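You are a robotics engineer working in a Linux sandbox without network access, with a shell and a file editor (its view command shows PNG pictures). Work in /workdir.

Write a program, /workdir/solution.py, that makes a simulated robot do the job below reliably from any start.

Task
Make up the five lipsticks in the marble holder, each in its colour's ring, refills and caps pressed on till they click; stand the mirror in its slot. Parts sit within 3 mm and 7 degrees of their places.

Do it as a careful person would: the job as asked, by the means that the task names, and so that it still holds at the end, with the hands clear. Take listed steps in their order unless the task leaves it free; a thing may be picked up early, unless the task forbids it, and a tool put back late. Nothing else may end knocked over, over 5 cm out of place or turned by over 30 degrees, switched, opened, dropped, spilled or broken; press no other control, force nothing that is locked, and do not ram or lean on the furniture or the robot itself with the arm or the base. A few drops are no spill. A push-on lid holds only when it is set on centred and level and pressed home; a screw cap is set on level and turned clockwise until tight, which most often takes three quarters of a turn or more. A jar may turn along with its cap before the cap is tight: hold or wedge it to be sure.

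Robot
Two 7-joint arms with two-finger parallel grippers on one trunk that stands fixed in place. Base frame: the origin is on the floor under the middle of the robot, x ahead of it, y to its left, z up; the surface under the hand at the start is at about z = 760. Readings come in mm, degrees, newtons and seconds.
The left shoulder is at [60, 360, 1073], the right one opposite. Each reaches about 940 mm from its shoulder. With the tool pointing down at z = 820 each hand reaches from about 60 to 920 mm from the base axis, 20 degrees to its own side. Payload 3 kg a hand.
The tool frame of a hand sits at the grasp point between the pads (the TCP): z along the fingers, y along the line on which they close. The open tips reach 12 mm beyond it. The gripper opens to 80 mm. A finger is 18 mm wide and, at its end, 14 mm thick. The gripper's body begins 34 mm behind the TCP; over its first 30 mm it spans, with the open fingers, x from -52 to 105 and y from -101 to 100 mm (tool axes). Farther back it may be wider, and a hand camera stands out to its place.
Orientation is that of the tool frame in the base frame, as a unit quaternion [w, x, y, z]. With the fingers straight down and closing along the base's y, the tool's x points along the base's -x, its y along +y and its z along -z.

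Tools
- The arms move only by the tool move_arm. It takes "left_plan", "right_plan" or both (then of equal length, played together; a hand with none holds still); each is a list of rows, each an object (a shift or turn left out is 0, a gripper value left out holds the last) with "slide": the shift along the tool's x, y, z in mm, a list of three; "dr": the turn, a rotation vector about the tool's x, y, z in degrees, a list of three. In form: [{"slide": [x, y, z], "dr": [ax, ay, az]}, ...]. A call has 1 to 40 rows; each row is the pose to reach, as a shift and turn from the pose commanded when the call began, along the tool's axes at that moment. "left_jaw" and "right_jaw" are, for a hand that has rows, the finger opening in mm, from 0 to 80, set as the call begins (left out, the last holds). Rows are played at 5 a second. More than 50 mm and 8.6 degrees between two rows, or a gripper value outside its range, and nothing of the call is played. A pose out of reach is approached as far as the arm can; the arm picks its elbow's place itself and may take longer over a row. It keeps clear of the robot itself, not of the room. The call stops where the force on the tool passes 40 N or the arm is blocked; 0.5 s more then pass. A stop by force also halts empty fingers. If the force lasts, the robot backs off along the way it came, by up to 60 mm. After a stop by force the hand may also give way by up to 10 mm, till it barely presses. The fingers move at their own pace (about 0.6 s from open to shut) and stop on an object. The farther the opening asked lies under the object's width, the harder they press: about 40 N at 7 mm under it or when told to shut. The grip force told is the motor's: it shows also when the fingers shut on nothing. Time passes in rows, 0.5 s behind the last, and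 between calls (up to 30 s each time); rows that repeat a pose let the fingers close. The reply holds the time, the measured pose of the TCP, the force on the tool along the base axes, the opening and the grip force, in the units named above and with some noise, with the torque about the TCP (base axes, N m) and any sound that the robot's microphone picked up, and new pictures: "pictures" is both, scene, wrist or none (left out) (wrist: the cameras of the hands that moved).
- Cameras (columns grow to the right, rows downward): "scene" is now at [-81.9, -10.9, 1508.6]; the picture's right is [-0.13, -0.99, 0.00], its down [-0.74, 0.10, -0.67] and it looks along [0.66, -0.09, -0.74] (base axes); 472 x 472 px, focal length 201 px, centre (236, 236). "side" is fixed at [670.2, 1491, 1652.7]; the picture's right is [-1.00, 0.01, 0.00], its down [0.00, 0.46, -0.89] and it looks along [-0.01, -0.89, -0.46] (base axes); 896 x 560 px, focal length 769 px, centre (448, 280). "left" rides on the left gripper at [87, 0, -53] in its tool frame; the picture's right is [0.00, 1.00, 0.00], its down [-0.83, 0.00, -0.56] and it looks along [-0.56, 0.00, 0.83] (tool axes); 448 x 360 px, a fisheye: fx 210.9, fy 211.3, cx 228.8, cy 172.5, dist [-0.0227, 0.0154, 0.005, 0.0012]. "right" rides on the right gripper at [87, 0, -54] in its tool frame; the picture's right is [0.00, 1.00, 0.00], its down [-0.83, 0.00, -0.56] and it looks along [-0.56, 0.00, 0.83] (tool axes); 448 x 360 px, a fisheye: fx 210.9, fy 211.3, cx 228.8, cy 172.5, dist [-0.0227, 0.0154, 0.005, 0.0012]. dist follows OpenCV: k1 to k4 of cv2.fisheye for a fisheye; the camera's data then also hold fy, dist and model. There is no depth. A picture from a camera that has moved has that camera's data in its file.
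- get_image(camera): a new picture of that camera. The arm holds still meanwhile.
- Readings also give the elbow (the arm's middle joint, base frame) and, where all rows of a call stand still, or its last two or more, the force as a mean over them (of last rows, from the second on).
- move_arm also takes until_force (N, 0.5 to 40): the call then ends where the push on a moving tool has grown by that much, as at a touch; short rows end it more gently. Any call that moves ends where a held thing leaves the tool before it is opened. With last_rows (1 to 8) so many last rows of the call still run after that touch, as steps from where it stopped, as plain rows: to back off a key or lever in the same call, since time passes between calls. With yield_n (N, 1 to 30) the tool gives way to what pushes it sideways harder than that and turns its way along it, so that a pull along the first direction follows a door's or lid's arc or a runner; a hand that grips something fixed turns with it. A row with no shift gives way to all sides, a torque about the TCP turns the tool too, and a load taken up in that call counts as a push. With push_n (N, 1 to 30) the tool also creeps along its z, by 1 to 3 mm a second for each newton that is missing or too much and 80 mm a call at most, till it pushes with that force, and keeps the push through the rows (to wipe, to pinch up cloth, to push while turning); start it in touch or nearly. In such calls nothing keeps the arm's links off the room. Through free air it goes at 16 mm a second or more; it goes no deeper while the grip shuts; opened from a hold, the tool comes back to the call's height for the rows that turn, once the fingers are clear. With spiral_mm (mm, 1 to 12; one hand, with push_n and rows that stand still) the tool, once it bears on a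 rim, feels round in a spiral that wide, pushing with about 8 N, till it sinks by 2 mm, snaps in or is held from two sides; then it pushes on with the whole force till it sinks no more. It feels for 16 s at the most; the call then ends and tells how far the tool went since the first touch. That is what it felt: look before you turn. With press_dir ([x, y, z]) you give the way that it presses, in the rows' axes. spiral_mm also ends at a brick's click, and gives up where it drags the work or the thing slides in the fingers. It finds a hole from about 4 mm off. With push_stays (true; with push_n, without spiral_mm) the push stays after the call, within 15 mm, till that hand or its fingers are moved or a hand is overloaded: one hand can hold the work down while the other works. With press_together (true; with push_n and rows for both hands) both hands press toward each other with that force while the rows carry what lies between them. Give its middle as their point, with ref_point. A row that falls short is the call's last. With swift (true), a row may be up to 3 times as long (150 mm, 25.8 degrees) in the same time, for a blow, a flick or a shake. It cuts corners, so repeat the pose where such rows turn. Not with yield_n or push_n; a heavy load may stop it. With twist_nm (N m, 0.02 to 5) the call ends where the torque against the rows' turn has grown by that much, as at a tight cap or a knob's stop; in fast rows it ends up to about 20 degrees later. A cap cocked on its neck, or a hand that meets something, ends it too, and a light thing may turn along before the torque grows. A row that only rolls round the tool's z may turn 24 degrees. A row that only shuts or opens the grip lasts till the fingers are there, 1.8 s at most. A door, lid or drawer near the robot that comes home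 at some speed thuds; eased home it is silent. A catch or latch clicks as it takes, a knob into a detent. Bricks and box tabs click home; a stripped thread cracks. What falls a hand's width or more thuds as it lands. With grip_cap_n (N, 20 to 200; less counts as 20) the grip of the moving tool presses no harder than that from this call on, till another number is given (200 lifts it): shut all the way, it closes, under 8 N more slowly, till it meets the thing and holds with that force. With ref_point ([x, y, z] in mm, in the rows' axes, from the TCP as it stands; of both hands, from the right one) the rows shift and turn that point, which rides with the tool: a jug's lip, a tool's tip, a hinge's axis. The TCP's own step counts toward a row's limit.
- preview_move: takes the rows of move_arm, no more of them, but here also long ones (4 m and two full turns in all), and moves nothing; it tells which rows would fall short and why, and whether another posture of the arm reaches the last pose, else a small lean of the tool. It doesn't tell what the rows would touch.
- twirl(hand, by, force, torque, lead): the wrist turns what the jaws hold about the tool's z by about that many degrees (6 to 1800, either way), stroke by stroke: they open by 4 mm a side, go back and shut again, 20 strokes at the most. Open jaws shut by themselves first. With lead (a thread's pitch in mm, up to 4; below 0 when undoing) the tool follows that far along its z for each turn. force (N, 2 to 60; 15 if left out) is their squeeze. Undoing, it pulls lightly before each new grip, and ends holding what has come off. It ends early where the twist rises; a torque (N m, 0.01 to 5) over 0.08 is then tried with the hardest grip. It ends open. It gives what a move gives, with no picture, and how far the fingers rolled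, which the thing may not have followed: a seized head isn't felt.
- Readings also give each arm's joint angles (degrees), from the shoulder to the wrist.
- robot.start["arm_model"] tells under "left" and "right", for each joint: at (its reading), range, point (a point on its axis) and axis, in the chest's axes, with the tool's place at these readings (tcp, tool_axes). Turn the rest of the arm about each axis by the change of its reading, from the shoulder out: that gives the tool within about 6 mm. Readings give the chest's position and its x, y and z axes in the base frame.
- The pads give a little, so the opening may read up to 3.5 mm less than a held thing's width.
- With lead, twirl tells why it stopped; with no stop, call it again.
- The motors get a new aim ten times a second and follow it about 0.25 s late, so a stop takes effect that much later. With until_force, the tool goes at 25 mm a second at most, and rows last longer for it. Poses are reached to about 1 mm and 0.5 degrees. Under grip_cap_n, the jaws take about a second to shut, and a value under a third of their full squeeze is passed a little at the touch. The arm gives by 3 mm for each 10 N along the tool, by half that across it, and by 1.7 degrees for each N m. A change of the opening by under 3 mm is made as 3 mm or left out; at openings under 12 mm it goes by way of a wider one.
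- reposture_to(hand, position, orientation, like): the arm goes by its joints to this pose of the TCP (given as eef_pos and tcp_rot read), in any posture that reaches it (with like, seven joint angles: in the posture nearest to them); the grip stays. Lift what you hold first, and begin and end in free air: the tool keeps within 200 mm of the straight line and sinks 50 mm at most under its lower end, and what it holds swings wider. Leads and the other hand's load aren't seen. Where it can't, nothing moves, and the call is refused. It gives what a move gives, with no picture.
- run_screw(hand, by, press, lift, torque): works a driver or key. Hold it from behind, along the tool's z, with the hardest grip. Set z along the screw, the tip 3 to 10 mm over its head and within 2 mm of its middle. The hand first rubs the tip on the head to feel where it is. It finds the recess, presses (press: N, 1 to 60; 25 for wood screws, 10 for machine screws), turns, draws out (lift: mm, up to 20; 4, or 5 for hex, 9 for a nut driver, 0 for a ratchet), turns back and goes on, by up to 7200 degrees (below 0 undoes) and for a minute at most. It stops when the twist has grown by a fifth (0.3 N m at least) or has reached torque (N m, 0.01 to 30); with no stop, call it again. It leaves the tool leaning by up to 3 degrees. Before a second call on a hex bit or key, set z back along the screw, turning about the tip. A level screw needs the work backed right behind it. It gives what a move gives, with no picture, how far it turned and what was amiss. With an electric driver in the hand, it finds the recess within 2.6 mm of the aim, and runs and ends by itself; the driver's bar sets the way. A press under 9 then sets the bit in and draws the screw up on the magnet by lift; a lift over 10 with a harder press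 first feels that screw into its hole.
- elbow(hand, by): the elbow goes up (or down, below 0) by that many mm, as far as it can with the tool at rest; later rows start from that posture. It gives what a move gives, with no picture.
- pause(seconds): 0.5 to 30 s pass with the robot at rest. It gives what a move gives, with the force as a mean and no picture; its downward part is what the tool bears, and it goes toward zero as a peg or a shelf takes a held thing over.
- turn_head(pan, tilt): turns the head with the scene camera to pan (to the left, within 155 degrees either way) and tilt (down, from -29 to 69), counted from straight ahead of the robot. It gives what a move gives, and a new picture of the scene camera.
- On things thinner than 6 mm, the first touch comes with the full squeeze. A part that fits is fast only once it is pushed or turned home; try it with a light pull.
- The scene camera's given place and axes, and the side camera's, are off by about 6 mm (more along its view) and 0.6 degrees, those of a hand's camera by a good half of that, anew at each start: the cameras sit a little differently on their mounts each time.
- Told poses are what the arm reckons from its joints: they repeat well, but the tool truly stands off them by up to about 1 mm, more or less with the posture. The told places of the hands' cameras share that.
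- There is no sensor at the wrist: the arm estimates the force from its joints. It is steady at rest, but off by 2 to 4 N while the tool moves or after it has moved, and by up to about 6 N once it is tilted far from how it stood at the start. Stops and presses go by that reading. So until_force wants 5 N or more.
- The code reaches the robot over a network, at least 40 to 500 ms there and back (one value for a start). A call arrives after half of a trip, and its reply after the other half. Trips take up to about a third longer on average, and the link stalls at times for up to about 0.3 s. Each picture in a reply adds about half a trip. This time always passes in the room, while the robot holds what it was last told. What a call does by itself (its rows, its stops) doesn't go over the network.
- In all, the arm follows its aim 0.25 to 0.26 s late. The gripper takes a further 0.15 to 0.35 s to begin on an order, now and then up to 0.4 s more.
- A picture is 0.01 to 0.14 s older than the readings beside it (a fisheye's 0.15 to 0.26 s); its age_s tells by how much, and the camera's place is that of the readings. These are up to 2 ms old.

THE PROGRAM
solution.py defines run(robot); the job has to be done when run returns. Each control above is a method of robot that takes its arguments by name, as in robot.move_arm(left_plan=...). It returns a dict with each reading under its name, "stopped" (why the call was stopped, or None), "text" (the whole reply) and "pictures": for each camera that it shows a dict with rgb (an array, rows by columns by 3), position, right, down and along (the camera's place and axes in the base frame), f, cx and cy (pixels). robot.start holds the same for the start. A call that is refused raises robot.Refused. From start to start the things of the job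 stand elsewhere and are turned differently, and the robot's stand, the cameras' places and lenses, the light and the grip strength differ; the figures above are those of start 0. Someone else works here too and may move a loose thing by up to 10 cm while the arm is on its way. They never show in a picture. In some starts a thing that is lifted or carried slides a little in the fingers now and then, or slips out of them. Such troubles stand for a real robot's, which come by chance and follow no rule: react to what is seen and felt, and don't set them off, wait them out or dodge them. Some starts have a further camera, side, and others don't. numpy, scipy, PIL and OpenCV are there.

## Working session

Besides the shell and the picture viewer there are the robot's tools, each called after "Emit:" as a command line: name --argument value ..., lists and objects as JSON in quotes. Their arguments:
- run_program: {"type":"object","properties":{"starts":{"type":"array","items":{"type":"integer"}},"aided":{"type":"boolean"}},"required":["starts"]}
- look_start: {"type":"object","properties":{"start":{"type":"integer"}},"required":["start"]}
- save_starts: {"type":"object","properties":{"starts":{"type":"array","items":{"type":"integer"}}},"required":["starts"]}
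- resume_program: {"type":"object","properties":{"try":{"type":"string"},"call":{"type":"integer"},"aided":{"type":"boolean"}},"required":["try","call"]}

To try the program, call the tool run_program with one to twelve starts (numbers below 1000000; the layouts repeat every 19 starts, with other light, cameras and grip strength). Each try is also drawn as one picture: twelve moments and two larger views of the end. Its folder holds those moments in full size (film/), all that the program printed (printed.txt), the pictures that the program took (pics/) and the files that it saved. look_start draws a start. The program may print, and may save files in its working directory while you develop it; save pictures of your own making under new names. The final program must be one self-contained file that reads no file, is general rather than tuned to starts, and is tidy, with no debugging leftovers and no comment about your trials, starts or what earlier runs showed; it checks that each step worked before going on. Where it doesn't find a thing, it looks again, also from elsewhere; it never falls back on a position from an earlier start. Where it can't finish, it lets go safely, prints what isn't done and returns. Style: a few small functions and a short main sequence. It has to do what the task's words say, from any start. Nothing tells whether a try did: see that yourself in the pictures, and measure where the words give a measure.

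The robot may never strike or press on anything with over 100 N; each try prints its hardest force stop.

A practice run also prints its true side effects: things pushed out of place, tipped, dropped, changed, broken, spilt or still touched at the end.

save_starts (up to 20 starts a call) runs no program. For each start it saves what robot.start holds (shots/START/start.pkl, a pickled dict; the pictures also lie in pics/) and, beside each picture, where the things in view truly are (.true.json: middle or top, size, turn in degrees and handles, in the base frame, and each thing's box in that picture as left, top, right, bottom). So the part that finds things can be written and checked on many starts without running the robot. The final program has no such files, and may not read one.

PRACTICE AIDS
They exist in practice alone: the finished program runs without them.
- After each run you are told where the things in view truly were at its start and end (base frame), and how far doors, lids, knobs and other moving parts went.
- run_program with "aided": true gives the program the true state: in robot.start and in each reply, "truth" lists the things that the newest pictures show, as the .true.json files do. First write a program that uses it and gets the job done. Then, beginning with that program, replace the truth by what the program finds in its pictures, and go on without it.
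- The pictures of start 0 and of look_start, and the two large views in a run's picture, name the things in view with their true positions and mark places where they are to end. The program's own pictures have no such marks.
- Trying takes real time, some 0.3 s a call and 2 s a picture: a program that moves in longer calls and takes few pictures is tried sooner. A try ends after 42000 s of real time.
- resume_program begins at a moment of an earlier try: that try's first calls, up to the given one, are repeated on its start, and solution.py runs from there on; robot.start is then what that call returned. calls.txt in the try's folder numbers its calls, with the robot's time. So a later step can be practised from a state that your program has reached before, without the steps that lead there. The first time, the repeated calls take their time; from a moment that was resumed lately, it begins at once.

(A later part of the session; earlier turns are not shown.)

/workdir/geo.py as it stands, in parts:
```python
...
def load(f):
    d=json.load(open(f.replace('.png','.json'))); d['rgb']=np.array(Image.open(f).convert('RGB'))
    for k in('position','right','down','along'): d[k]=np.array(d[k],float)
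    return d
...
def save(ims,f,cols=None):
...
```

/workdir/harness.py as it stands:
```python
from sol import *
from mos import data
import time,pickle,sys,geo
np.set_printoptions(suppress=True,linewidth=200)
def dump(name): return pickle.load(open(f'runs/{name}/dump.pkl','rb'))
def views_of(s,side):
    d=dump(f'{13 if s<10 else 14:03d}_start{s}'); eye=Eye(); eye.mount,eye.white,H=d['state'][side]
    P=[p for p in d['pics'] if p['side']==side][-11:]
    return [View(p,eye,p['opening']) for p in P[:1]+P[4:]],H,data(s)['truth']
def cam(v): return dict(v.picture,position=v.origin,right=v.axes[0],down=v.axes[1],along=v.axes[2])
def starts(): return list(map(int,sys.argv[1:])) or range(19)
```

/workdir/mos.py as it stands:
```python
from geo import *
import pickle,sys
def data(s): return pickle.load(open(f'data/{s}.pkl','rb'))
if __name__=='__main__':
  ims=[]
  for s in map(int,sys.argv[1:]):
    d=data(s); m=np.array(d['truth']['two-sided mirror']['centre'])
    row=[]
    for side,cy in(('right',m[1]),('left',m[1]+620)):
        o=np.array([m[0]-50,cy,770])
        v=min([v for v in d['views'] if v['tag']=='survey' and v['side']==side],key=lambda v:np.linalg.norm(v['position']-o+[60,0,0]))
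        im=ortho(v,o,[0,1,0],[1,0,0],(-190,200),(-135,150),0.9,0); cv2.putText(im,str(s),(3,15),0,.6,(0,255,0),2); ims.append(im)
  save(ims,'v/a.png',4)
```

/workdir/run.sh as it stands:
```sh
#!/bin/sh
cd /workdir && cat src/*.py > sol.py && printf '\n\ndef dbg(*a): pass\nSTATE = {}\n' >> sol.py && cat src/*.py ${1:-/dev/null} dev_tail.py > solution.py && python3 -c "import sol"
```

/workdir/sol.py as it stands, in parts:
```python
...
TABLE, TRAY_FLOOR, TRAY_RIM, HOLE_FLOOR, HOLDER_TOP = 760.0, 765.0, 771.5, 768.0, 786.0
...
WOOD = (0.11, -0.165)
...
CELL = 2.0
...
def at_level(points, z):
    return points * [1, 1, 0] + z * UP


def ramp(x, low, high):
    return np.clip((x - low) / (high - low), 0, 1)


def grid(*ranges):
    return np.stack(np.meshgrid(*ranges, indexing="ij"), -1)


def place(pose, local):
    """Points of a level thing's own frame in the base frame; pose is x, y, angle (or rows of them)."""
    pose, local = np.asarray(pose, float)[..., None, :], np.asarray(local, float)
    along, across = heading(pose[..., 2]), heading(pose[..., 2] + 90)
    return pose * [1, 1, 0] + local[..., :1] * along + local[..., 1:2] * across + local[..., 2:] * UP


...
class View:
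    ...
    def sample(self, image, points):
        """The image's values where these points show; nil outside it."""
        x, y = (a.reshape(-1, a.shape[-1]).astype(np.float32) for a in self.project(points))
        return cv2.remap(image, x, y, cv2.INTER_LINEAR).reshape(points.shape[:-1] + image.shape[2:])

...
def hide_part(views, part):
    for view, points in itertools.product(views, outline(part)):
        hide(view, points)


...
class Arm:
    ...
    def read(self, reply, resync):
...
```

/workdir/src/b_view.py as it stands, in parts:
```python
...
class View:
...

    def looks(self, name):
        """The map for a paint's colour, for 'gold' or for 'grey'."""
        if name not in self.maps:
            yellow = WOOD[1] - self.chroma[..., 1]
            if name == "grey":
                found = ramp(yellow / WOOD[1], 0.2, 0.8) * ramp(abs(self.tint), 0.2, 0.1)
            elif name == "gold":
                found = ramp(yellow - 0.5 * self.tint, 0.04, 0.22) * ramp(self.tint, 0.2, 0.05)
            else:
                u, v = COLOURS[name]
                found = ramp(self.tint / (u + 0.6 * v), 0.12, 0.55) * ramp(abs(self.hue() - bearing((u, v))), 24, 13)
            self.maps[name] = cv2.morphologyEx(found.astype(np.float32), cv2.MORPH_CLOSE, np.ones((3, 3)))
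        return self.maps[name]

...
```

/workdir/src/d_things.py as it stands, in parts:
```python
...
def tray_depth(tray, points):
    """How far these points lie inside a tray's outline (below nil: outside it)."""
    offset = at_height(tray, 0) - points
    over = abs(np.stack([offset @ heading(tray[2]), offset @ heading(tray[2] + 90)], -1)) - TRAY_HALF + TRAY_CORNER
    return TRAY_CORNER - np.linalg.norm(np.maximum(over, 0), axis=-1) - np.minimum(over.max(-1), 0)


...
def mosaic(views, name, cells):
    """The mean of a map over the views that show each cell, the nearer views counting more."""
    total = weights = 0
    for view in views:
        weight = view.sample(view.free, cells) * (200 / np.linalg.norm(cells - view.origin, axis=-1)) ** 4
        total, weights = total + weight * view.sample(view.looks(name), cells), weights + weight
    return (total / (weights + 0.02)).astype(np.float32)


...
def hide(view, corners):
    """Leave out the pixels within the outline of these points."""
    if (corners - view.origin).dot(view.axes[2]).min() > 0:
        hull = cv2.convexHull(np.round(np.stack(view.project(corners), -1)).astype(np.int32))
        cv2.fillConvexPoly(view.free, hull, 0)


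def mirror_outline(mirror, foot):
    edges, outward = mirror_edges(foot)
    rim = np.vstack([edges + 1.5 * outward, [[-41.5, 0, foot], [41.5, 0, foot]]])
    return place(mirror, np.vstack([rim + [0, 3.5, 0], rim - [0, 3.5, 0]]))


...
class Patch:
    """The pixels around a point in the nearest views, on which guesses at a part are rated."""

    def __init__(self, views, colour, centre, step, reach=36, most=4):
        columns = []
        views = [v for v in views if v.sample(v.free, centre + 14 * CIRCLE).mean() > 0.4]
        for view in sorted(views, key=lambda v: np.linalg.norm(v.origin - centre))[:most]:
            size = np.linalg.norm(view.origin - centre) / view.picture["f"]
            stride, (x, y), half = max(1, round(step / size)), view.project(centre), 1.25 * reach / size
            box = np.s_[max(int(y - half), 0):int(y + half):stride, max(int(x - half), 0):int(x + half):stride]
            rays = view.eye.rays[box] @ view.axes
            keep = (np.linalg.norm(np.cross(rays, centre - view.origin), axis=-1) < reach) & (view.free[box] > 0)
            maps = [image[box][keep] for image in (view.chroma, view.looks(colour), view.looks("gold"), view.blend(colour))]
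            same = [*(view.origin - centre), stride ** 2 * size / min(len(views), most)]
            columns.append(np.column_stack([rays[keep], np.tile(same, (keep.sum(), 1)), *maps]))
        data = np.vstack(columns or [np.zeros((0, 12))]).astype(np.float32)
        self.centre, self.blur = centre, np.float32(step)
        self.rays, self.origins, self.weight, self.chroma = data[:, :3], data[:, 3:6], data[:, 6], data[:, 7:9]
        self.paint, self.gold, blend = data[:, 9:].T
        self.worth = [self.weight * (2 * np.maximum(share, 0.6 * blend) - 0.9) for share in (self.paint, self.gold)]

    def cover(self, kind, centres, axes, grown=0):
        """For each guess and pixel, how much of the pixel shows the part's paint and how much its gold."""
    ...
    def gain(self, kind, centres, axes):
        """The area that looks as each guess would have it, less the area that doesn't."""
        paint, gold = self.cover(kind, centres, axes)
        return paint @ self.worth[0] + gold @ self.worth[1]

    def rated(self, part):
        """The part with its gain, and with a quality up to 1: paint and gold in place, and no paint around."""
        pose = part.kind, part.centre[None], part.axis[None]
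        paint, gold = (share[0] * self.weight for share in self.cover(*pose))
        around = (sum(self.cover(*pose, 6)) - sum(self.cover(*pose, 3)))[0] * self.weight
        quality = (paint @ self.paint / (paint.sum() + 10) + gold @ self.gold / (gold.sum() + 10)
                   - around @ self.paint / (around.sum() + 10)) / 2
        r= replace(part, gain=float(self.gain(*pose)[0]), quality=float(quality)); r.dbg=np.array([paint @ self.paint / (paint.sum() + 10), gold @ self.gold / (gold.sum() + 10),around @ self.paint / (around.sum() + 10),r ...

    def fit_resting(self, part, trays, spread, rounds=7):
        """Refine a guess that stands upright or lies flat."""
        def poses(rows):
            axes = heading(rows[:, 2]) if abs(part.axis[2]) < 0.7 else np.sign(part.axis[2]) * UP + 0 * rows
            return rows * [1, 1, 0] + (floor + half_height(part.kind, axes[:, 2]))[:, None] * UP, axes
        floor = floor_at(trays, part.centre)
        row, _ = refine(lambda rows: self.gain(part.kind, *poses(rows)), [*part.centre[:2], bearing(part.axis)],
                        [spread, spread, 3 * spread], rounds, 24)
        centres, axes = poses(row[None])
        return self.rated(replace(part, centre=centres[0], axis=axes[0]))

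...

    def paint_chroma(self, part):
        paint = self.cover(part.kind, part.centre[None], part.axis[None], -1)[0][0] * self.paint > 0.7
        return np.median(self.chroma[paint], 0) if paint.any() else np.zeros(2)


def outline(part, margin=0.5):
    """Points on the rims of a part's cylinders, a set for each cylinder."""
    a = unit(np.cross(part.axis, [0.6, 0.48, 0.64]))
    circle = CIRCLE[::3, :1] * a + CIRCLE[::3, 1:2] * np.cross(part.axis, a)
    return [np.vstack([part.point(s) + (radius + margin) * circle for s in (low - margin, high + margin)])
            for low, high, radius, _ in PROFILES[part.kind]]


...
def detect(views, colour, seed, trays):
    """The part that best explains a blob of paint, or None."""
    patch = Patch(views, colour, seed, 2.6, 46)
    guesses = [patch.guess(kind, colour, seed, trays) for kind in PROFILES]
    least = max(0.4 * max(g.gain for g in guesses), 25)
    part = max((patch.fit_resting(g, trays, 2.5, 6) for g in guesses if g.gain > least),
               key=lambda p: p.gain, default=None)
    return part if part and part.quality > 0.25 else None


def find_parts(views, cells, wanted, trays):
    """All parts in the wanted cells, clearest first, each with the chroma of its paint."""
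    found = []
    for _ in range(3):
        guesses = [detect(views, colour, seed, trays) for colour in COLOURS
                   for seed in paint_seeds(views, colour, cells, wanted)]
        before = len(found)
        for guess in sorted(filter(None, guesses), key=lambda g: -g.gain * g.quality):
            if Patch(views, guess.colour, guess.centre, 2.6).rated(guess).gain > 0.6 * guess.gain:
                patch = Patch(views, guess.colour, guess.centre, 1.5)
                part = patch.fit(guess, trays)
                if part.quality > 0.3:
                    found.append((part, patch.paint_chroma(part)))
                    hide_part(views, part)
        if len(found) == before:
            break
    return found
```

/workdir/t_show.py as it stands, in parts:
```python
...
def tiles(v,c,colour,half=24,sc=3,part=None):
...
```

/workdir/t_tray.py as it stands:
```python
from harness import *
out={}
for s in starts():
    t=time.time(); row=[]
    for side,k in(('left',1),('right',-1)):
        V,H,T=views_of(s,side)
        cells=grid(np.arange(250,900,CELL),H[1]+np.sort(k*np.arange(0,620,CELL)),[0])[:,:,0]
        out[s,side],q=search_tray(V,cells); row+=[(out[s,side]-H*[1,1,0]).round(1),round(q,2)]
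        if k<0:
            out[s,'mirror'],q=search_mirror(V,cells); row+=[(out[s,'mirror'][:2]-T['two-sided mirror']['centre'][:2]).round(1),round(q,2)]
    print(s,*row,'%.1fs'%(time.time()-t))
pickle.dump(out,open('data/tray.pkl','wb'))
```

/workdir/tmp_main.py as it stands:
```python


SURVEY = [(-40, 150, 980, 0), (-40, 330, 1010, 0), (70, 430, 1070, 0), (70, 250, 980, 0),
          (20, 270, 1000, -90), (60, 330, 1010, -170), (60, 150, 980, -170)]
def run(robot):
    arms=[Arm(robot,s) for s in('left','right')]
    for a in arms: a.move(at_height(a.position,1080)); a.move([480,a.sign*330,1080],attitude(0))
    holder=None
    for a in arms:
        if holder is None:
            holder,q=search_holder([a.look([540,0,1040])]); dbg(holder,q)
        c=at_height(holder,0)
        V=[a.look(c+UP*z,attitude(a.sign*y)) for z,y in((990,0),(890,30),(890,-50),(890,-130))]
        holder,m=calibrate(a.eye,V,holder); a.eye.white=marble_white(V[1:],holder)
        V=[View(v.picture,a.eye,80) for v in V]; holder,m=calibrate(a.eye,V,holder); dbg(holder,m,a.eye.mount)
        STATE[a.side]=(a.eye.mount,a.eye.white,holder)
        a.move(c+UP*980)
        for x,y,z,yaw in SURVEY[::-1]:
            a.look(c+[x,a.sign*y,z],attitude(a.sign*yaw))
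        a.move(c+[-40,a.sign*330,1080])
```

```bash
cd /workdir && export OMP_NUM_THREADS=1 OPENBLAS_NUM_THREADS=1 && python3 - <<'E'
import re
s=open('src/d_things.py').read()
old=s[s.index("        quality = (paint @ self.paint / (paint.sum() + 10) + gold"):s.index("    def fit_resting")]
new='''        paint, gold, around = (share @ seen / (share.sum() + 10)
                               for share, seen in ((paint, self.paint), (gold, self.gold), (around, self.paint)))
        quality = np.sqrt(paint * max(gold, 0.3 * (part.kind == "cap"))) - around
        r= replace(part, gain=float(self.gain(*pose)[0]), quality=float(quality)); r.dbg=np.array([paint,gold,around]); return r

'''
s=s.replace(old,new)
old=s[s.index("    def paint_chroma"):s.index("def outline")]
new='''    def paint_chroma(self, part):
        """The chroma of the purer half of the part's paint."""
        paint = self.cover(part.kind, part.centre[None], part.axis[None], -1)[0][0] * self.paint > 0.5
        chroma = self.chroma[paint] if paint.any() else np.zeros((1, 2))
        tint = chroma @ [1, 0.6]
        return np.median(chroma[tint >= np.median(tint)], 0)


'''
s=s.replace(old,new)
s=s.replace("part.quality > 0.25","part.quality > 0.15").replace("part.quality > 0.3","part.quality > 0.2")
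open('src/d_things.py','w').write(s)
E
cat > t_parts.py <<'E'
from harness import *
TR=pickle.load(open('data/tray.pkl','rb'))
def one(s):
    t=time.time(); found=[]
    for side,k in(('left',1),('right',-1)):
        V,H,T=views_of(s,side)
        cells=grid(np.arange(250,900,CELL),H[1]+np.sort(k*np.arange(0,620,CELL)),[0])[:,:,0]
        for v in V:
            hide(v,mirror_outline(TR[s,'mirror'],765)); hide(v,place(H,grid([-112,112],[-32,12],[786]).reshape(-1,3)))
        found+=find_parts(V,cells,tray_depth(TR[s,side],cells)>-130,[TR[s,side]])
    used=set(); row=[]
    for n,tr in T.items():
        if 'holder' in n or 'mirror' in n: continue
        c,_,k=n.split(); m=[(np.linalg.norm(p.centre-tr['centre']),i) for i,(p,ch) in enumerate(found) if p.kind==k]
        e,i=min(m); p=found[i][0]
        if e>8: row.append('MISS '+n); continue
        used.add(i); tilt=np.degrees(np.arccos(p.axis[2]))
        if e>3 or abs(tilt-tr['tilt'])>6 or p.quality<.45: row.append('%s %s e%s tilt%.0f/%d q%.2f'%(c,k,(p.centre-tr['centre']).round(1),tilt,tr['tilt'],p.quality))
    print(s,'%.0fs'%(time.time()-t),*row,'| extra:',*['%s %.0f q%.2f'%(p,max(tray_depth(TR[s,k],p.centre) for k in('left','right')),p.quality) for i,(p,c) in enumerate(found) if i not in used],sep='; ',flush=True)
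    return s,found
import multiprocessing as mp
with mp.Pool(2) as P: out=dict(P.map(one,starts(),1))
if len(out)==19: pickle.dump(out,open('data/found.pkl','wb'))
E
./run.sh tmp_main.py && time python3 t_parts.py | sort -n && python3 t_stats.py | grep -v '^[0-9]'
```

```text
0; 18s; red case e[0.5 1.3 0.5] tilt0/0 q0.39; pink case e[-0.4 -0.7  0.5] tilt0/0 q0.43; purple case e[-0.8 -0.1  0.5] tilt0/0 q0.34; | extra:; brown cap 46 q0.71
1; 13s; pink case e[ 0.1 -0.   0.5] tilt0/0 q0.37; red cap e[ 1.  -3.4  0. ] tilt90/90 q0.52; | extra:; brown cap 36 q0.69
2; 15s; pink case e[0.5 0.6 0.5] tilt0/0 q0.44; MISS purple lipstick case; | extra:; brown cap 87 q0.76
3; 11s; pink case e[-0.7  0.6  0.5] tilt0/0 q0.34; MISS purple lipstick case; | extra:; brown cap 80 q0.66
4; 13s; purple case e[ 1.1 -0.3  0.5] tilt0/0 q0.32; brown refill e[ 2.3 -2.1  0.2] tilt90/90 q0.86; pink cap e[ 2.9 -0.8  0. ] tilt90/90 q0.71; | extra:; brown cap -18 q0.72; brown refill -150 q0.23
5; 11s; purple case e[0.6 0.1 0.5] tilt0/0 q0.33; | extra:; brown cap 51 q0.70
6; 11s; pink case e[ 2.2 -0.3  0.5] tilt0/0 q0.30; purple case e[2.  0.  0.5] tilt0/0 q0.32; | extra:; brown cap 42 q0.74; brown refill -113 q0.39
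7; 12s; pink case e[-0.7  1.6  0.5] tilt0/0 q0.37; purple case e[-0.3  0.5  0.5] tilt0/0 q0.38; purple cap e[1.1 5.2 0. ] tilt90/90 q0.50; | extra:; brown cap 15 q0.79
8; 13s; red case e[ 2.8 -1.2  0.5] tilt0/0 q0.50; purple case e[ 0.1 -1.2  0.5] tilt0/0 q0.22; pink refill e[ 3.  -1.4  0.2] tilt90/90 q0.76; orange cap e[ 0.5 -3.1  0. ] tilt90/90 q0.69; | extra:; brown cap -45 q0.82
9; 14s; pink case e[-0.7  1.6  0.5] tilt0/0 q0.35; purple case e[0.5 0.8 0.5] tilt0/0 q0.32; | extra:; brown cap 26 q0.74
10; 13s; orange case e[-1.7 -3.   2. ] tilt67/63 q0.78; MISS purple lipstick case; | extra:; brown cap -19 q0.78
11; 13s; red case e[-0.9  1.7  0.5] tilt0/0 q0.39; pink case e[-0.2  0.1  0.5] tilt0/0 q0.39; | extra:; brown cap 39 q0.66; brown refill -146 q0.32
12; 12s; purple case e[-0.3 -0.4  0.5] tilt0/0 q0.25; | extra:; brown cap 79 q0.74
13; 12s; red case e[0.1 0.6 0.5] tilt0/0 q0.43; purple case e[1.8 1.6 0.5] tilt0/0 q0.35; red refill e[3.7 0.2 0.2] tilt90/90 q0.72; | extra:; brown cap -15 q0.80; pink refill -74 q0.38
14; 12s; orange refill e[-2.   2.7  0.2] tilt90/90 q0.84; | extra:; brown cap 40 q0.74
15; 11s; pink case e[0.3 0.7 0.5] tilt0/0 q0.34; purple case e[1.6 0.8 0.5] tilt0/0 q0.41; pink cap e[-0.9  4.8  0. ] tilt90/90 q0.53; | extra:; brown cap 84 q0.78
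16; 11s; pink case e[-0.7  0.5  0.5] tilt0/0 q0.44; | extra:; brown cap 62 q0.82
17; 11s; pink case e[0.4 0.1 0.5] tilt0/0 q0.36; purple case e[1.3 0.  0.5] tilt0/0 q0.37; | extra:; brown cap 45 q0.71
18; 11s; pink case e[-0.3  0.1  0.5] tilt0/0 q0.42; purple case e[ 0.4 -0.2  0.5] tilt0/0 q0.43; | extra:; brown cap 31 q0.71
('case', np.True_) 88
    mean [  0.31   0.13   0.5    0.53   0.57   0.     0.53 214.37]
    std [ 0.95  0.77  0.    0.21  0.17  0.    0.15 90.49]
    min [-1.78 -1.85  0.5   0.11  0.21 -0.    0.22 36.89]
    max [  2.81   1.73   0.5    0.9    0.89   0.03   0.8  419.38]
('refill', np.False_) 92
    mean [  0.49   0.09   0.2    0.83   0.77   0.     0.79 340.44]
    std [ 1.1   0.97  0.    0.06  0.08  0.01  0.06 51.97]
    min [ -2.05  -3.26   0.2    0.66   0.58  -0.     0.64 202.95]
    max [  3.4    2.35   0.2    0.94   0.93   0.03   0.91 456.36]
('cap', np.False_) 74
    mean [  0.22  -0.05   0.     0.92   0.44   0.01   0.64 801.73]
    std [ 1.43  0.8   0.    0.05  0.16  0.02  0.09 81.47]
    min [ -5.21  -2.98   0.     0.79   0.    -0.     0.49 631.97]
    max [  2.62   2.13   0.     0.98   0.74   0.12   0.84 945.59]
('cap', np.True_) 2
    mean [  0.15   1.06   0.     0.7    0.01   0.     0.46 413.03]
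    std [ 0.14  0.39  0.    0.03  0.    0.    0.01 29.74]
    min [  0.01   0.67   0.     0.68   0.01   0.     0.45 383.29]
    max [  0.29   1.45   0.     0.73   0.01   0.     0.47 442.78]
('refill', np.True_) 3
    mean [  0.33  -1.34   0.     0.79   0.49   0.     0.62 176.82]
    std [ 0.71  0.78  0.    0.02  0.08  0.    0.05 15.9 ]
    min [ -0.49  -2.37   0.     0.77   0.43   0.     0.58 157.09]
    max [  1.24  -0.47   0.     0.82   0.6    0.     0.69 196.02]
('case', np.False_) 4
    mean [ -0.79  -0.58   0.5    0.88   0.7    0.01   0.77 539.87]
    std [ 0.91  1.17  0.86  0.08  0.03  0.01  0.04 78.71]
    min [ -1.41  -2.53   0.     0.75   0.66   0.     0.7  432.9 ]
    max [  0.78   0.53   1.99   0.95   0.74   0.02   0.81 636.54]
red [0.88 0.02] [-16.  -8.   3.   5.   5.] [0.53 0.62 0.94 1.04 1.13]
pink [0.53 0.19] [ 9. 13. 21. 24. 26.] [0.43 0.5  0.58 0.61 0.63]
orange [ 0.56 -0.37] [-39. -37. -34. -26. -24.] [0.44 0.49 0.72 0.77 0.79]
purple [0.44 0.41] [21. 35. 44. 46. 47.] [0.25 0.4  0.64 0.71 0.78]
brown [ 0.33 -0.16] [-40. -33. -24. -21. -16.] [0.22 0.25 0.4  0.46 0.5 ]
real	2m2.790s
user	3m47.546s
sys	0m6.163s
```

```bash
cd /workdir && export OMP_NUM_THREADS=1 OPENBLAS_NUM_THREADS=1 && python3 - <<'E'
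from t_show import *
ims=[]
for s,n in[(2,'purple lipstick case'),(3,'purple lipstick case'),(10,'purple lipstick case'),(8,'purple lipstick case'),(6,'pink lipstick case')]:
    c=np.array(data(s)['truth'][n]['centre']); V,H,T=views_of(s,'right')
    row=[]
    for v in sorted([v for v in V if v.sample(v.valid,c[None])>0],key=lambda v:np.linalg.norm(v.origin-c))[:8]:
        row.append(np.vstack(tiles(v,c,n.split()[0],half=18,sc=5)))
    ims+=row+[row[0]*0]*(8-len(row))
geo.save(ims,'v/a.png',8)
E
```

```text
(no output)
```

View /workdir/v/a.png

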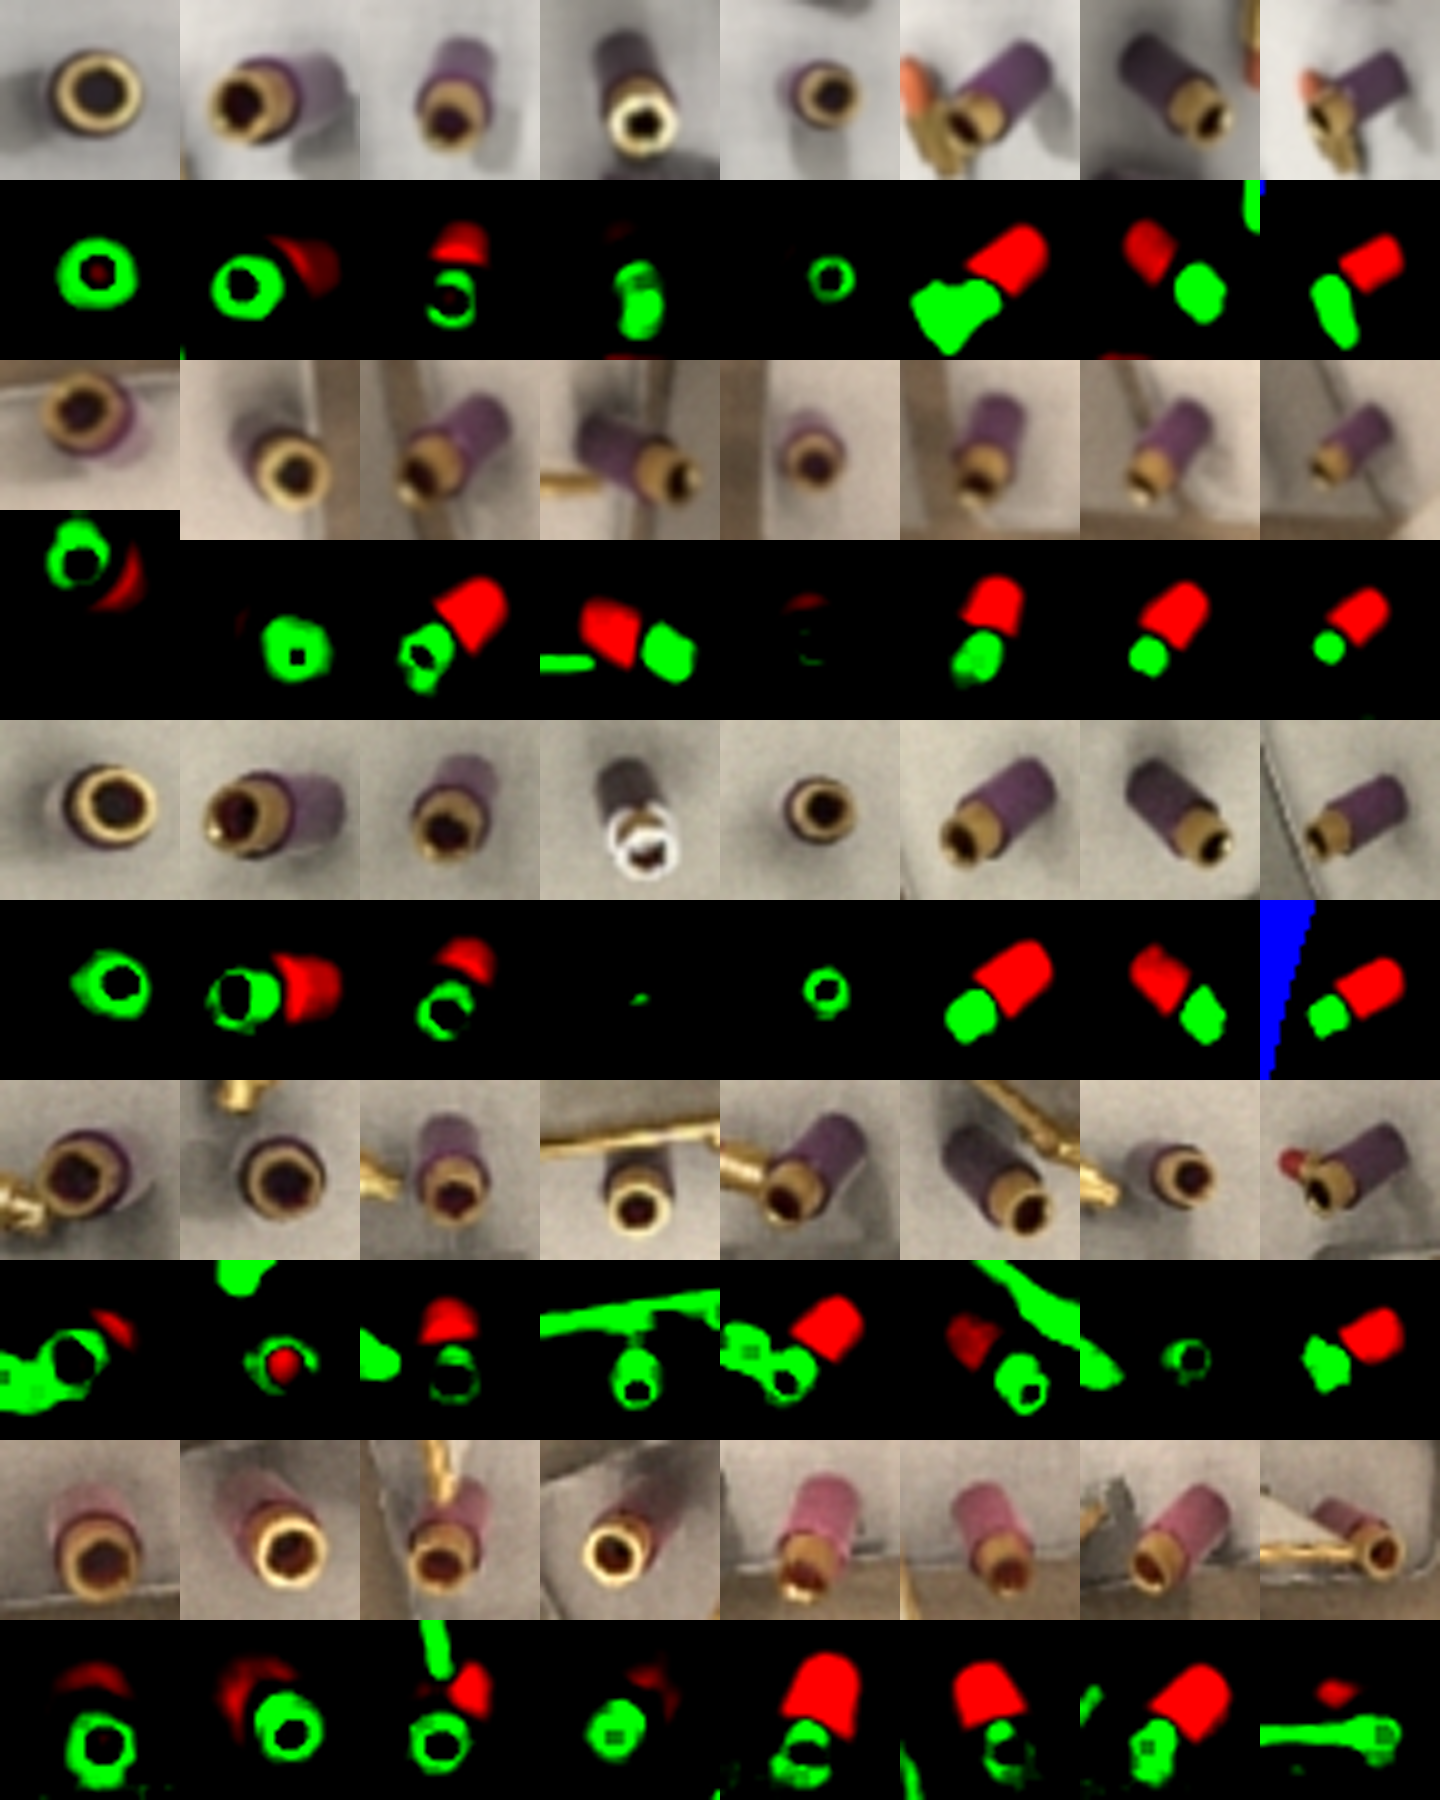

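```bash
cd /workdir && export OMP_NUM_THREADS=1 OPENBLAS_NUM_THREADS=1 && python3 - <<'E'
s=open('src/b_view.py').read()
s=s.replace('''    def looks(self, name):''','''    def merit(self, points):
        """How much this view tells of things at these points; from straight above, upright walls look pale."""
        distance = np.linalg.norm(points - self.origin, axis=-1)
        slant = np.linalg.norm((points - self.origin)[..., :2], axis=-1) / distance
        return (200 / distance) ** 4 * (0.05 + ramp(slant, 0.25, 0.5))

    def looks(self, name):''')
open('src/b_view.py','w').write(s)
s=open('src/d_things.py').read()
s=s.replace("weight = view.sample(view.free, cells) * (200 / np.linalg.norm(cells - view.origin, axis=-1)) ** 4","weight = view.sample(view.free, cells) * view.merit(cells)")
s=s.replace("the nearer views counting more","the better views counting more")
s=s.replace("sorted(views, key=lambda v: np.linalg.norm(v.origin - centre))[:most]","sorted(views, key=lambda v: -v.merit(centre))[:most]")
s=s.replace("in the nearest views","in the best views")
open('src/d_things.py','w').write(s)
E
./run.sh tmp_main.py && python3 t_tray.py | awk '{print $(NF-1)}' | tr '\n' ' ' && time python3 t_parts.py | sort -n && python3 t_stats.py | grep -v '^[0-9]'
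```

```text
0.35 0.43 0.37 0.35 0.42 0.41 0.41 0.4 0.39 0.42 0.37 0.45 0.43 0.38 0.36 0.43 0.42 0.41 0.32 0; 14s; purple case e[-1.   0.2  0.5] tilt0/0 q0.45; purple cap e[2.2 4.5 0. ] tilt90/90 q0.51; | extra:; brown cap 46 q0.62
1; 12s; | extra:; brown cap 36 q0.55
2; 14s; purple case e[0.5 0.5 0.5] tilt0/0 q0.36; | extra:; brown cap 87 q0.74
3; 12s; pink case e[-1.2  1.1  0.5] tilt0/0 q0.41; | extra:; brown cap 80 q0.69; pink refill -76 q0.33
4; 13s; purple case e[0.9 0.4 0.5] tilt0/0 q0.36; brown refill e[ 2.1 -2.3  0.2] tilt90/90 q0.85; pink cap e[ 3.  -0.9  0. ] tilt90/90 q0.71; | extra:; brown cap -18 q0.75; pink refill -71 q0.41; brown refill -150 q0.23
5; 12s; purple case e[0.8 0.9 0.5] tilt0/0 q0.41; | extra:; brown cap 51 q0.76
6; 13s; pink case e[ 2.2 -0.2  0.5] tilt0/0 q0.45; | extra:; brown cap 43 q0.69; brown refill -94 q0.37
7; 10s; | extra:; brown cap 15 q0.74
8; 12s; red case e[ 2.6 -1.7  0.5] tilt0/0 q0.53; purple case e[-0.8 -1.   0.5] tilt0/0 q0.37; brown case e[ 2.5 -2.   0.5] tilt0/0 q0.61; pink refill e[ 3.  -1.3  0.2] tilt90/90 q0.73; orange cap e[ 0.4 -3.2  0. ] tilt90/90 q0.70; | extra:; brown cap -45 q0.81; brown refill -113 q0.34
9; 15s; pink case e[-0.6  1.6  0.5] tilt0/0 q0.44; purple case e[0.3 1.  0.5] tilt0/0 q0.42; | extra:; brown cap 26 q0.72
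10; 13s; orange case e[-0.6 -3.3  1.6] tilt66/63 q0.76; purple case e[-0.9  0.4  0.5] tilt0/0 q0.33; | extra:; brown cap -18 q0.70
11; 15s; red cap e[-1.1  3.1  0. ] tilt90/90 q0.57; pink cap e[ 4. -1.  0.] tilt90/90 q0.51; | extra:; brown cap 39 q0.63; brown refill -147 q0.32
12; 15s; purple case e[-0.8 -0.8  0.5] tilt0/0 q0.41; | extra:; brown cap 79 q0.67
13; 14s; red case e[-0.4  0.5  0.5] tilt0/0 q0.41; red refill e[3.9 0.2 0.2] tilt90/90 q0.71; | extra:; brown cap -15 q0.78
14; 13s; orange refill e[-2.4  2.4  0.2] tilt90/90 q0.82; | extra:; brown cap 40 q0.67; pink refill -67 q0.42
15; 13s; pink case e[-0.6  1.1  0.5] tilt0/0 q0.45; purple case e[2.  0.9 0.5] tilt0/0 q0.42; pink cap e[-1.   5.3  0. ] tilt90/90 q0.52; | extra:; brown cap 84 q0.59; brown refill -134 q0.38
16; 12s; | extra:; brown cap 62 q0.67
17; 13s; | extra:; brown cap 46 q0.61
18; 12s; pink refill e[-3.8  1.5  0.2] tilt90/90 q0.32; | extra:; brown cap 31 q0.67; brown refill -127 q0.35
('case', np.True_) 91
    mean [  0.19   0.1    0.5    0.6    0.6    0.     0.59 261.31]
    std [ 1.08  0.84  0.    0.19  0.14  0.    0.12 85.2 ]
    min [-1.72 -2.    0.5   0.2   0.26 -0.    0.33 79.84]
    max [  2.63   1.7    0.5    0.92   0.89   0.03   0.81 429.43]
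('refill', np.False_) 92
    mean [  0.55   0.17   0.2    0.79   0.75   0.     0.76 295.97]
    std [ 1.26  1.01  0.    0.1   0.09  0.01  0.08 55.3 ]
    min [ -2.78  -3.2    0.2    0.21   0.48  -0.     0.32 110.03]
    max [  4.01   2.4    0.2    0.93   0.92   0.04   0.89 410.75]
('cap', np.False_) 74
    mean [  0.26  -0.03   0.     0.9    0.42   0.01   0.62 719.53]
    std [ 1.58  0.88  0.    0.06  0.17  0.02  0.09 81.01]
    min [ -5.17  -3.03   0.     0.73   0.    -0.     0.48 538.38]
    max [  3.3    2.1    0.     0.97   0.76   0.11   0.83 892.02]
('cap', np.True_) 2
    mean [  0.93   1.07   0.     0.79   0.01   0.     0.49 517.5 ]
    std [ 0.31  0.44  0.    0.02  0.    0.    0.01 22.42]
    min [  0.63   0.64   0.     0.77   0.01  -0.     0.48 495.08]
    max [  1.24   1.51   0.     0.81   0.01   0.     0.49 539.91]
('refill', np.True_) 3
    mean [  0.11  -1.17   0.     0.78   0.58   0.     0.67 207.96]
    std [ 0.84  0.87  0.    0.02  0.11  0.    0.07 37.56]
    min [ -0.8   -2.35   0.     0.77   0.44   0.     0.58 157.07]
    max [  1.22  -0.27   0.     0.81   0.71   0.     0.74 246.59]
('case', np.False_) 4
    mean [ -0.64  -0.78   0.4    0.85   0.66   0.01   0.74 489.04]
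    std [ 0.91  1.33  0.69  0.11  0.05  0.01  0.07 93.36]
    min [ -1.54  -2.87   0.     0.67   0.58   0.     0.62 339.74]
    max [  0.71   0.51   1.6    0.96   0.71   0.03   0.8  596.34]
red [0.87 0.02] [-14.  -5.   3.   4.   5.] [0.58 0.62 0.9  1.03 1.13]
pink [0.53 0.19] [ 8. 15. 21. 24. 27.] [0.46 0.49 0.58 0.61 0.64]
orange [ 0.56 -0.36] [-38. -37. -34. -26. -25.] [0.51 0.55 0.69 0.76 0.8 ]
purple [0.43 0.4 ] [29. 38. 44. 46. 47.] [0.36 0.44 0.61 0.71 0.78]
brown [ 0.33 -0.16] [-41. -30. -25. -21. -19.] [0.25 0.27 0.4  0.47 0.5 ]
real	2m5.643s
user	3m52.707s
sys	0m12.296s
```

```bash
cd /workdir && export OMP_NUM_THREADS=1 OPENBLAS_NUM_THREADS=1 && cat > t_hull.py <<'E'
from harness import *
TR=pickle.load(open('data/tray.pkl','rb')); F=pickle.load(open('data/found.pkl','rb'))
def bare(v,trays):
    rays=v.eye.rays@v.axes
    spots=v.origin+rays*((TABLE-v.origin[2])/np.minimum(rays[...,2:],-0.05))
    near=np.max([tray_depth(t,spots) for t in trays],0)
    off=np.linalg.norm(cv2.GaussianBlur(v.chroma,(0,0),1)-WOOD,axis=-1)
    wood=off<0.085
    grey=(abs(v.tint)<.1)&(v.chroma[...,1]>WOOD[1]-.06)&(v.chroma[...,1]<.12)
    return (wood|(grey&(near>-4))).astype(np.float32),off
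ims=[]
for s in starts():
  for side,k in(('right',-1),):
    V,H,T=views_of(s,side); trays=[TR[s,'left'],TR[s,'right']]
    for i in (2,3,4,6):
        v=V[i]; b,off=bare(v,trays); im=v.picture['rgb'].copy(); im[b>0,1]=np.minimum(im[b>0,1].astype(int)+70,255); ims+=[im]
geo.save(ims,'v/a.png',4)
E
python3 t_hull.py 0 3 7 12
```

```text
(no output)
```

View /workdir/v/a.png

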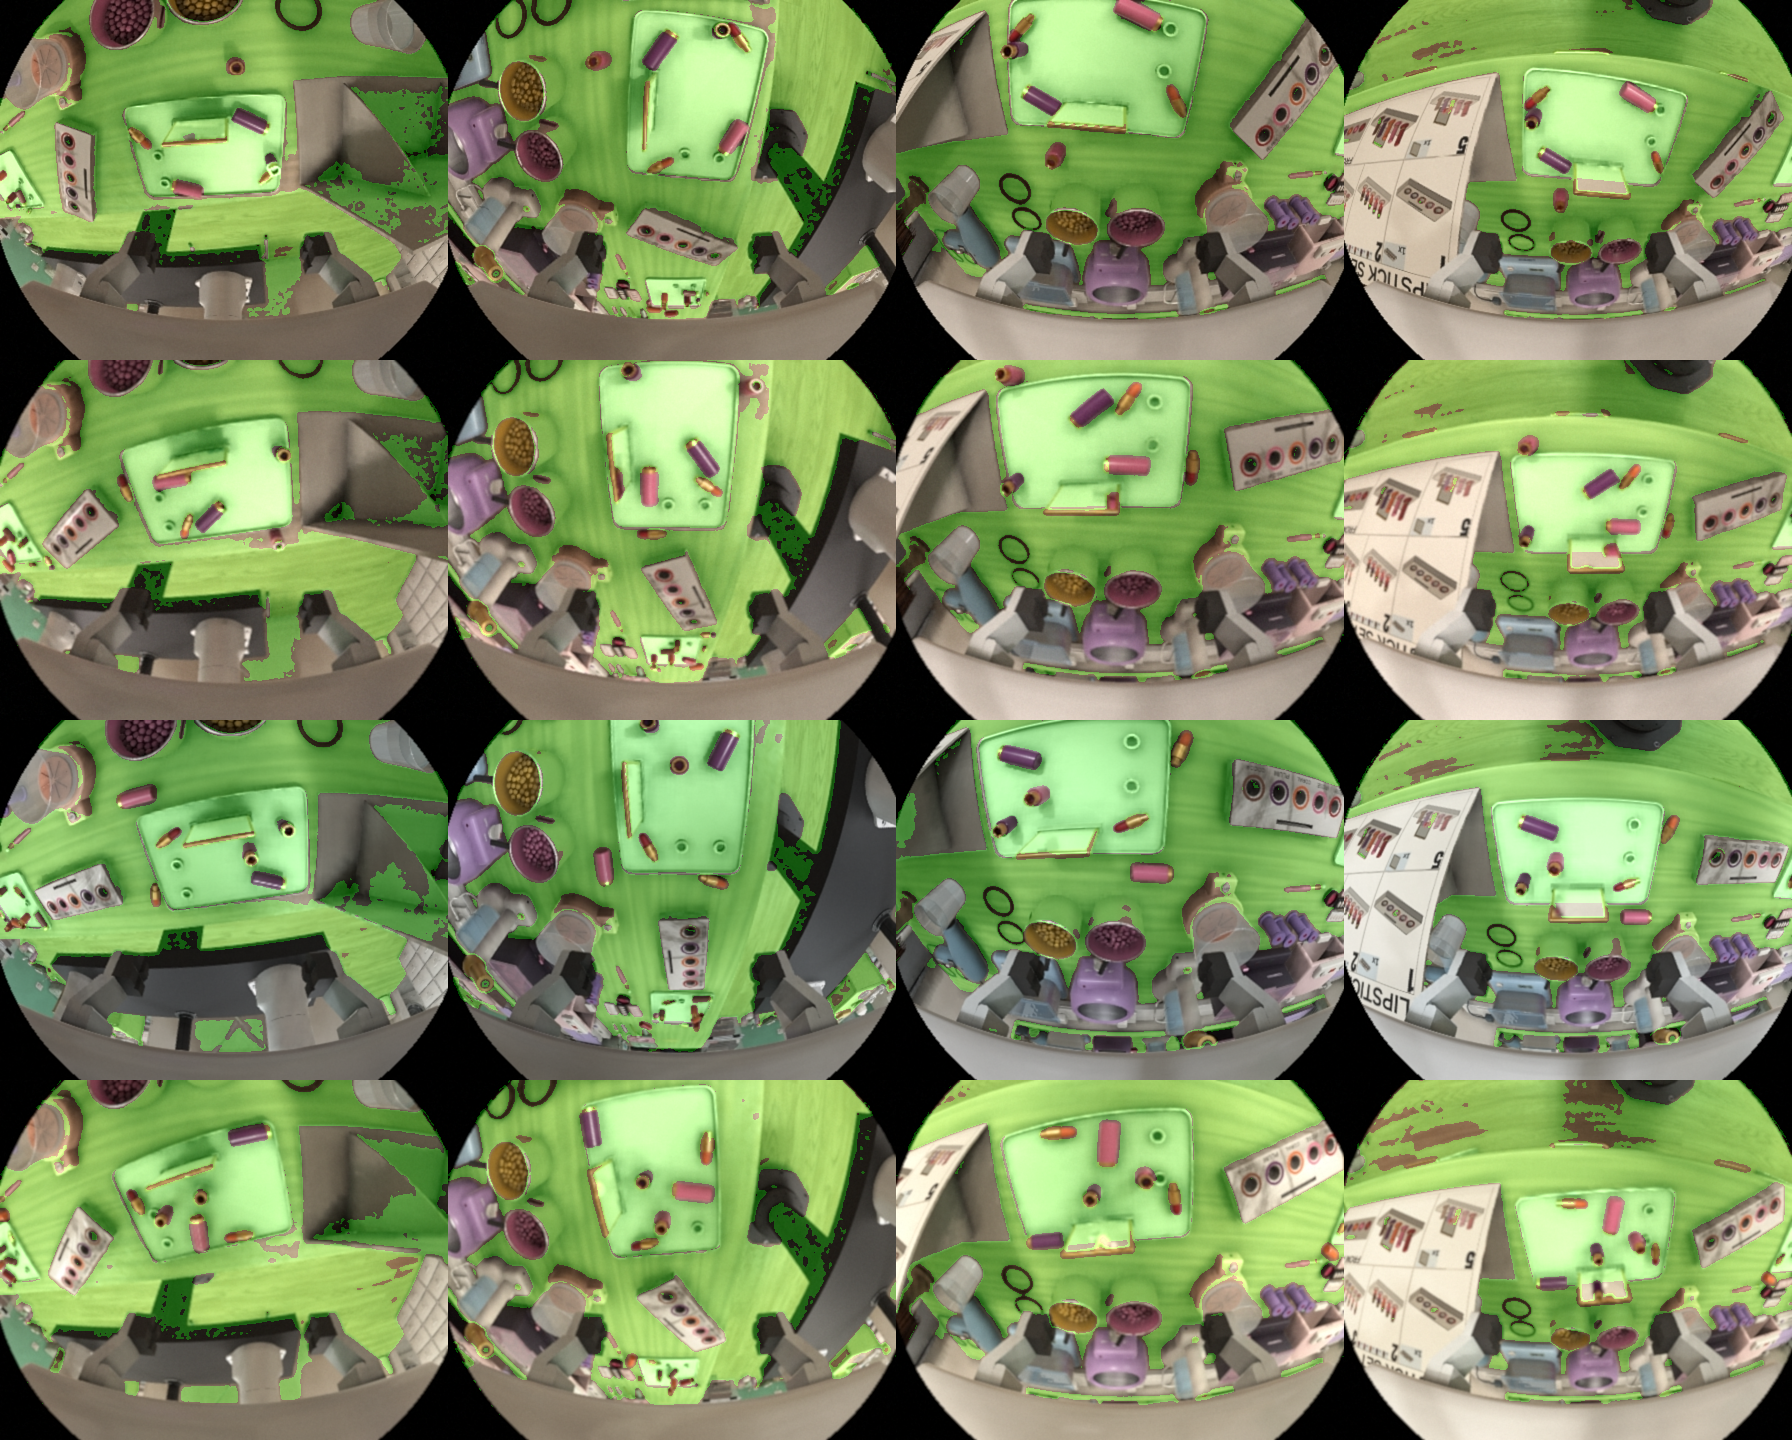

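```bash
cd /workdir && export OMP_NUM_THREADS=1 OPENBLAS_NUM_THREADS=1 && cat > t_hull.py <<'E'
from harness import *
TR=pickle.load(open('data/tray.pkl','rb')); F=pickle.load(open('data/found.pkl','rb'))
def bare(v,trays):
    rays=v.eye.rays@v.axes
    spots=v.origin+rays*((TABLE-v.origin[2])/np.minimum(rays[...,2:],-0.05))
    near=np.max([tray_depth(t,spots) for t in trays],0)
    off=np.linalg.norm(cv2.GaussianBlur(v.chroma,(0,0),1)-WOOD,axis=-1)
    wood=off<0.09
    wood&=v.light>np.median(v.light[wood&(v.valid>0)])-0.4
    return (wood|(near>-5)).astype(np.float32)
def hull(V,cells,trays):
    levels=np.arange(TABLE+4,1040,8)
    masks=[np.dstack([v.free,v.free*bare(v,trays)]) for v in V]
    solid=[]
    for z in levels:
        seen,free=sum(v.sample(m,at_level(cells,z)) for v,m in zip(V,masks)).transpose(2,0,1)
        solid.append((seen>1.5)&(free<0.5+0.1*seen))
    solid=ndimage.binary_opening(np.array(solid),np.ones((1,2,2)))
    return np.max(solid*(levels[:,None,None]-TABLE),0),solid
ims=[]
for s in starts():
  for side,k in(('right',-1),('left',1)):
    V,H,T=views_of(s,side); trays=[TR[s,'left'],TR[s,'right']]; t=time.time()
    for v in V: hide(v,mirror_outline(TR[s,'mirror'],765))
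    for p,c in F[s]: hide_part(V,p)
    cells=grid(TR[s,side][0]+np.arange(-200,300,4),TR[s,side][1]+np.arange(-300,300,4),[0])[:,:,0]
    h,solid=hull(V,cells,trays); print(time.time()-t)
    im=cv2.applyColorMap(np.clip(h*255/280,0,255).astype(np.uint8),cv2.COLORMAP_TURBO)[...,::-1].copy(); im[h==0]=0
    im[abs(tray_depth(TR[s,side],cells))<2]=255
    fine=grid(TR[s,side][0]+np.arange(-200,300,4/3),TR[s,side][1]+np.arange(-300,300,4/3),[760])[:,:,0]
    ims+=[cv2.resize(im,None,fx=3,fy=3,interpolation=cv2.INTER_NEAREST),V[2].sample(V[2].picture['rgb'],fine)]
geo.save(ims,'v/a.png',4)
E
python3 t_hull.py 0 3 7 12
```

```text
0.6382982730865479
0.5547976493835449
0.5611095428466797
0.5723905563354492
0.5610647201538086
0.5428690910339355
0.573807954788208
0.5668890476226807
```

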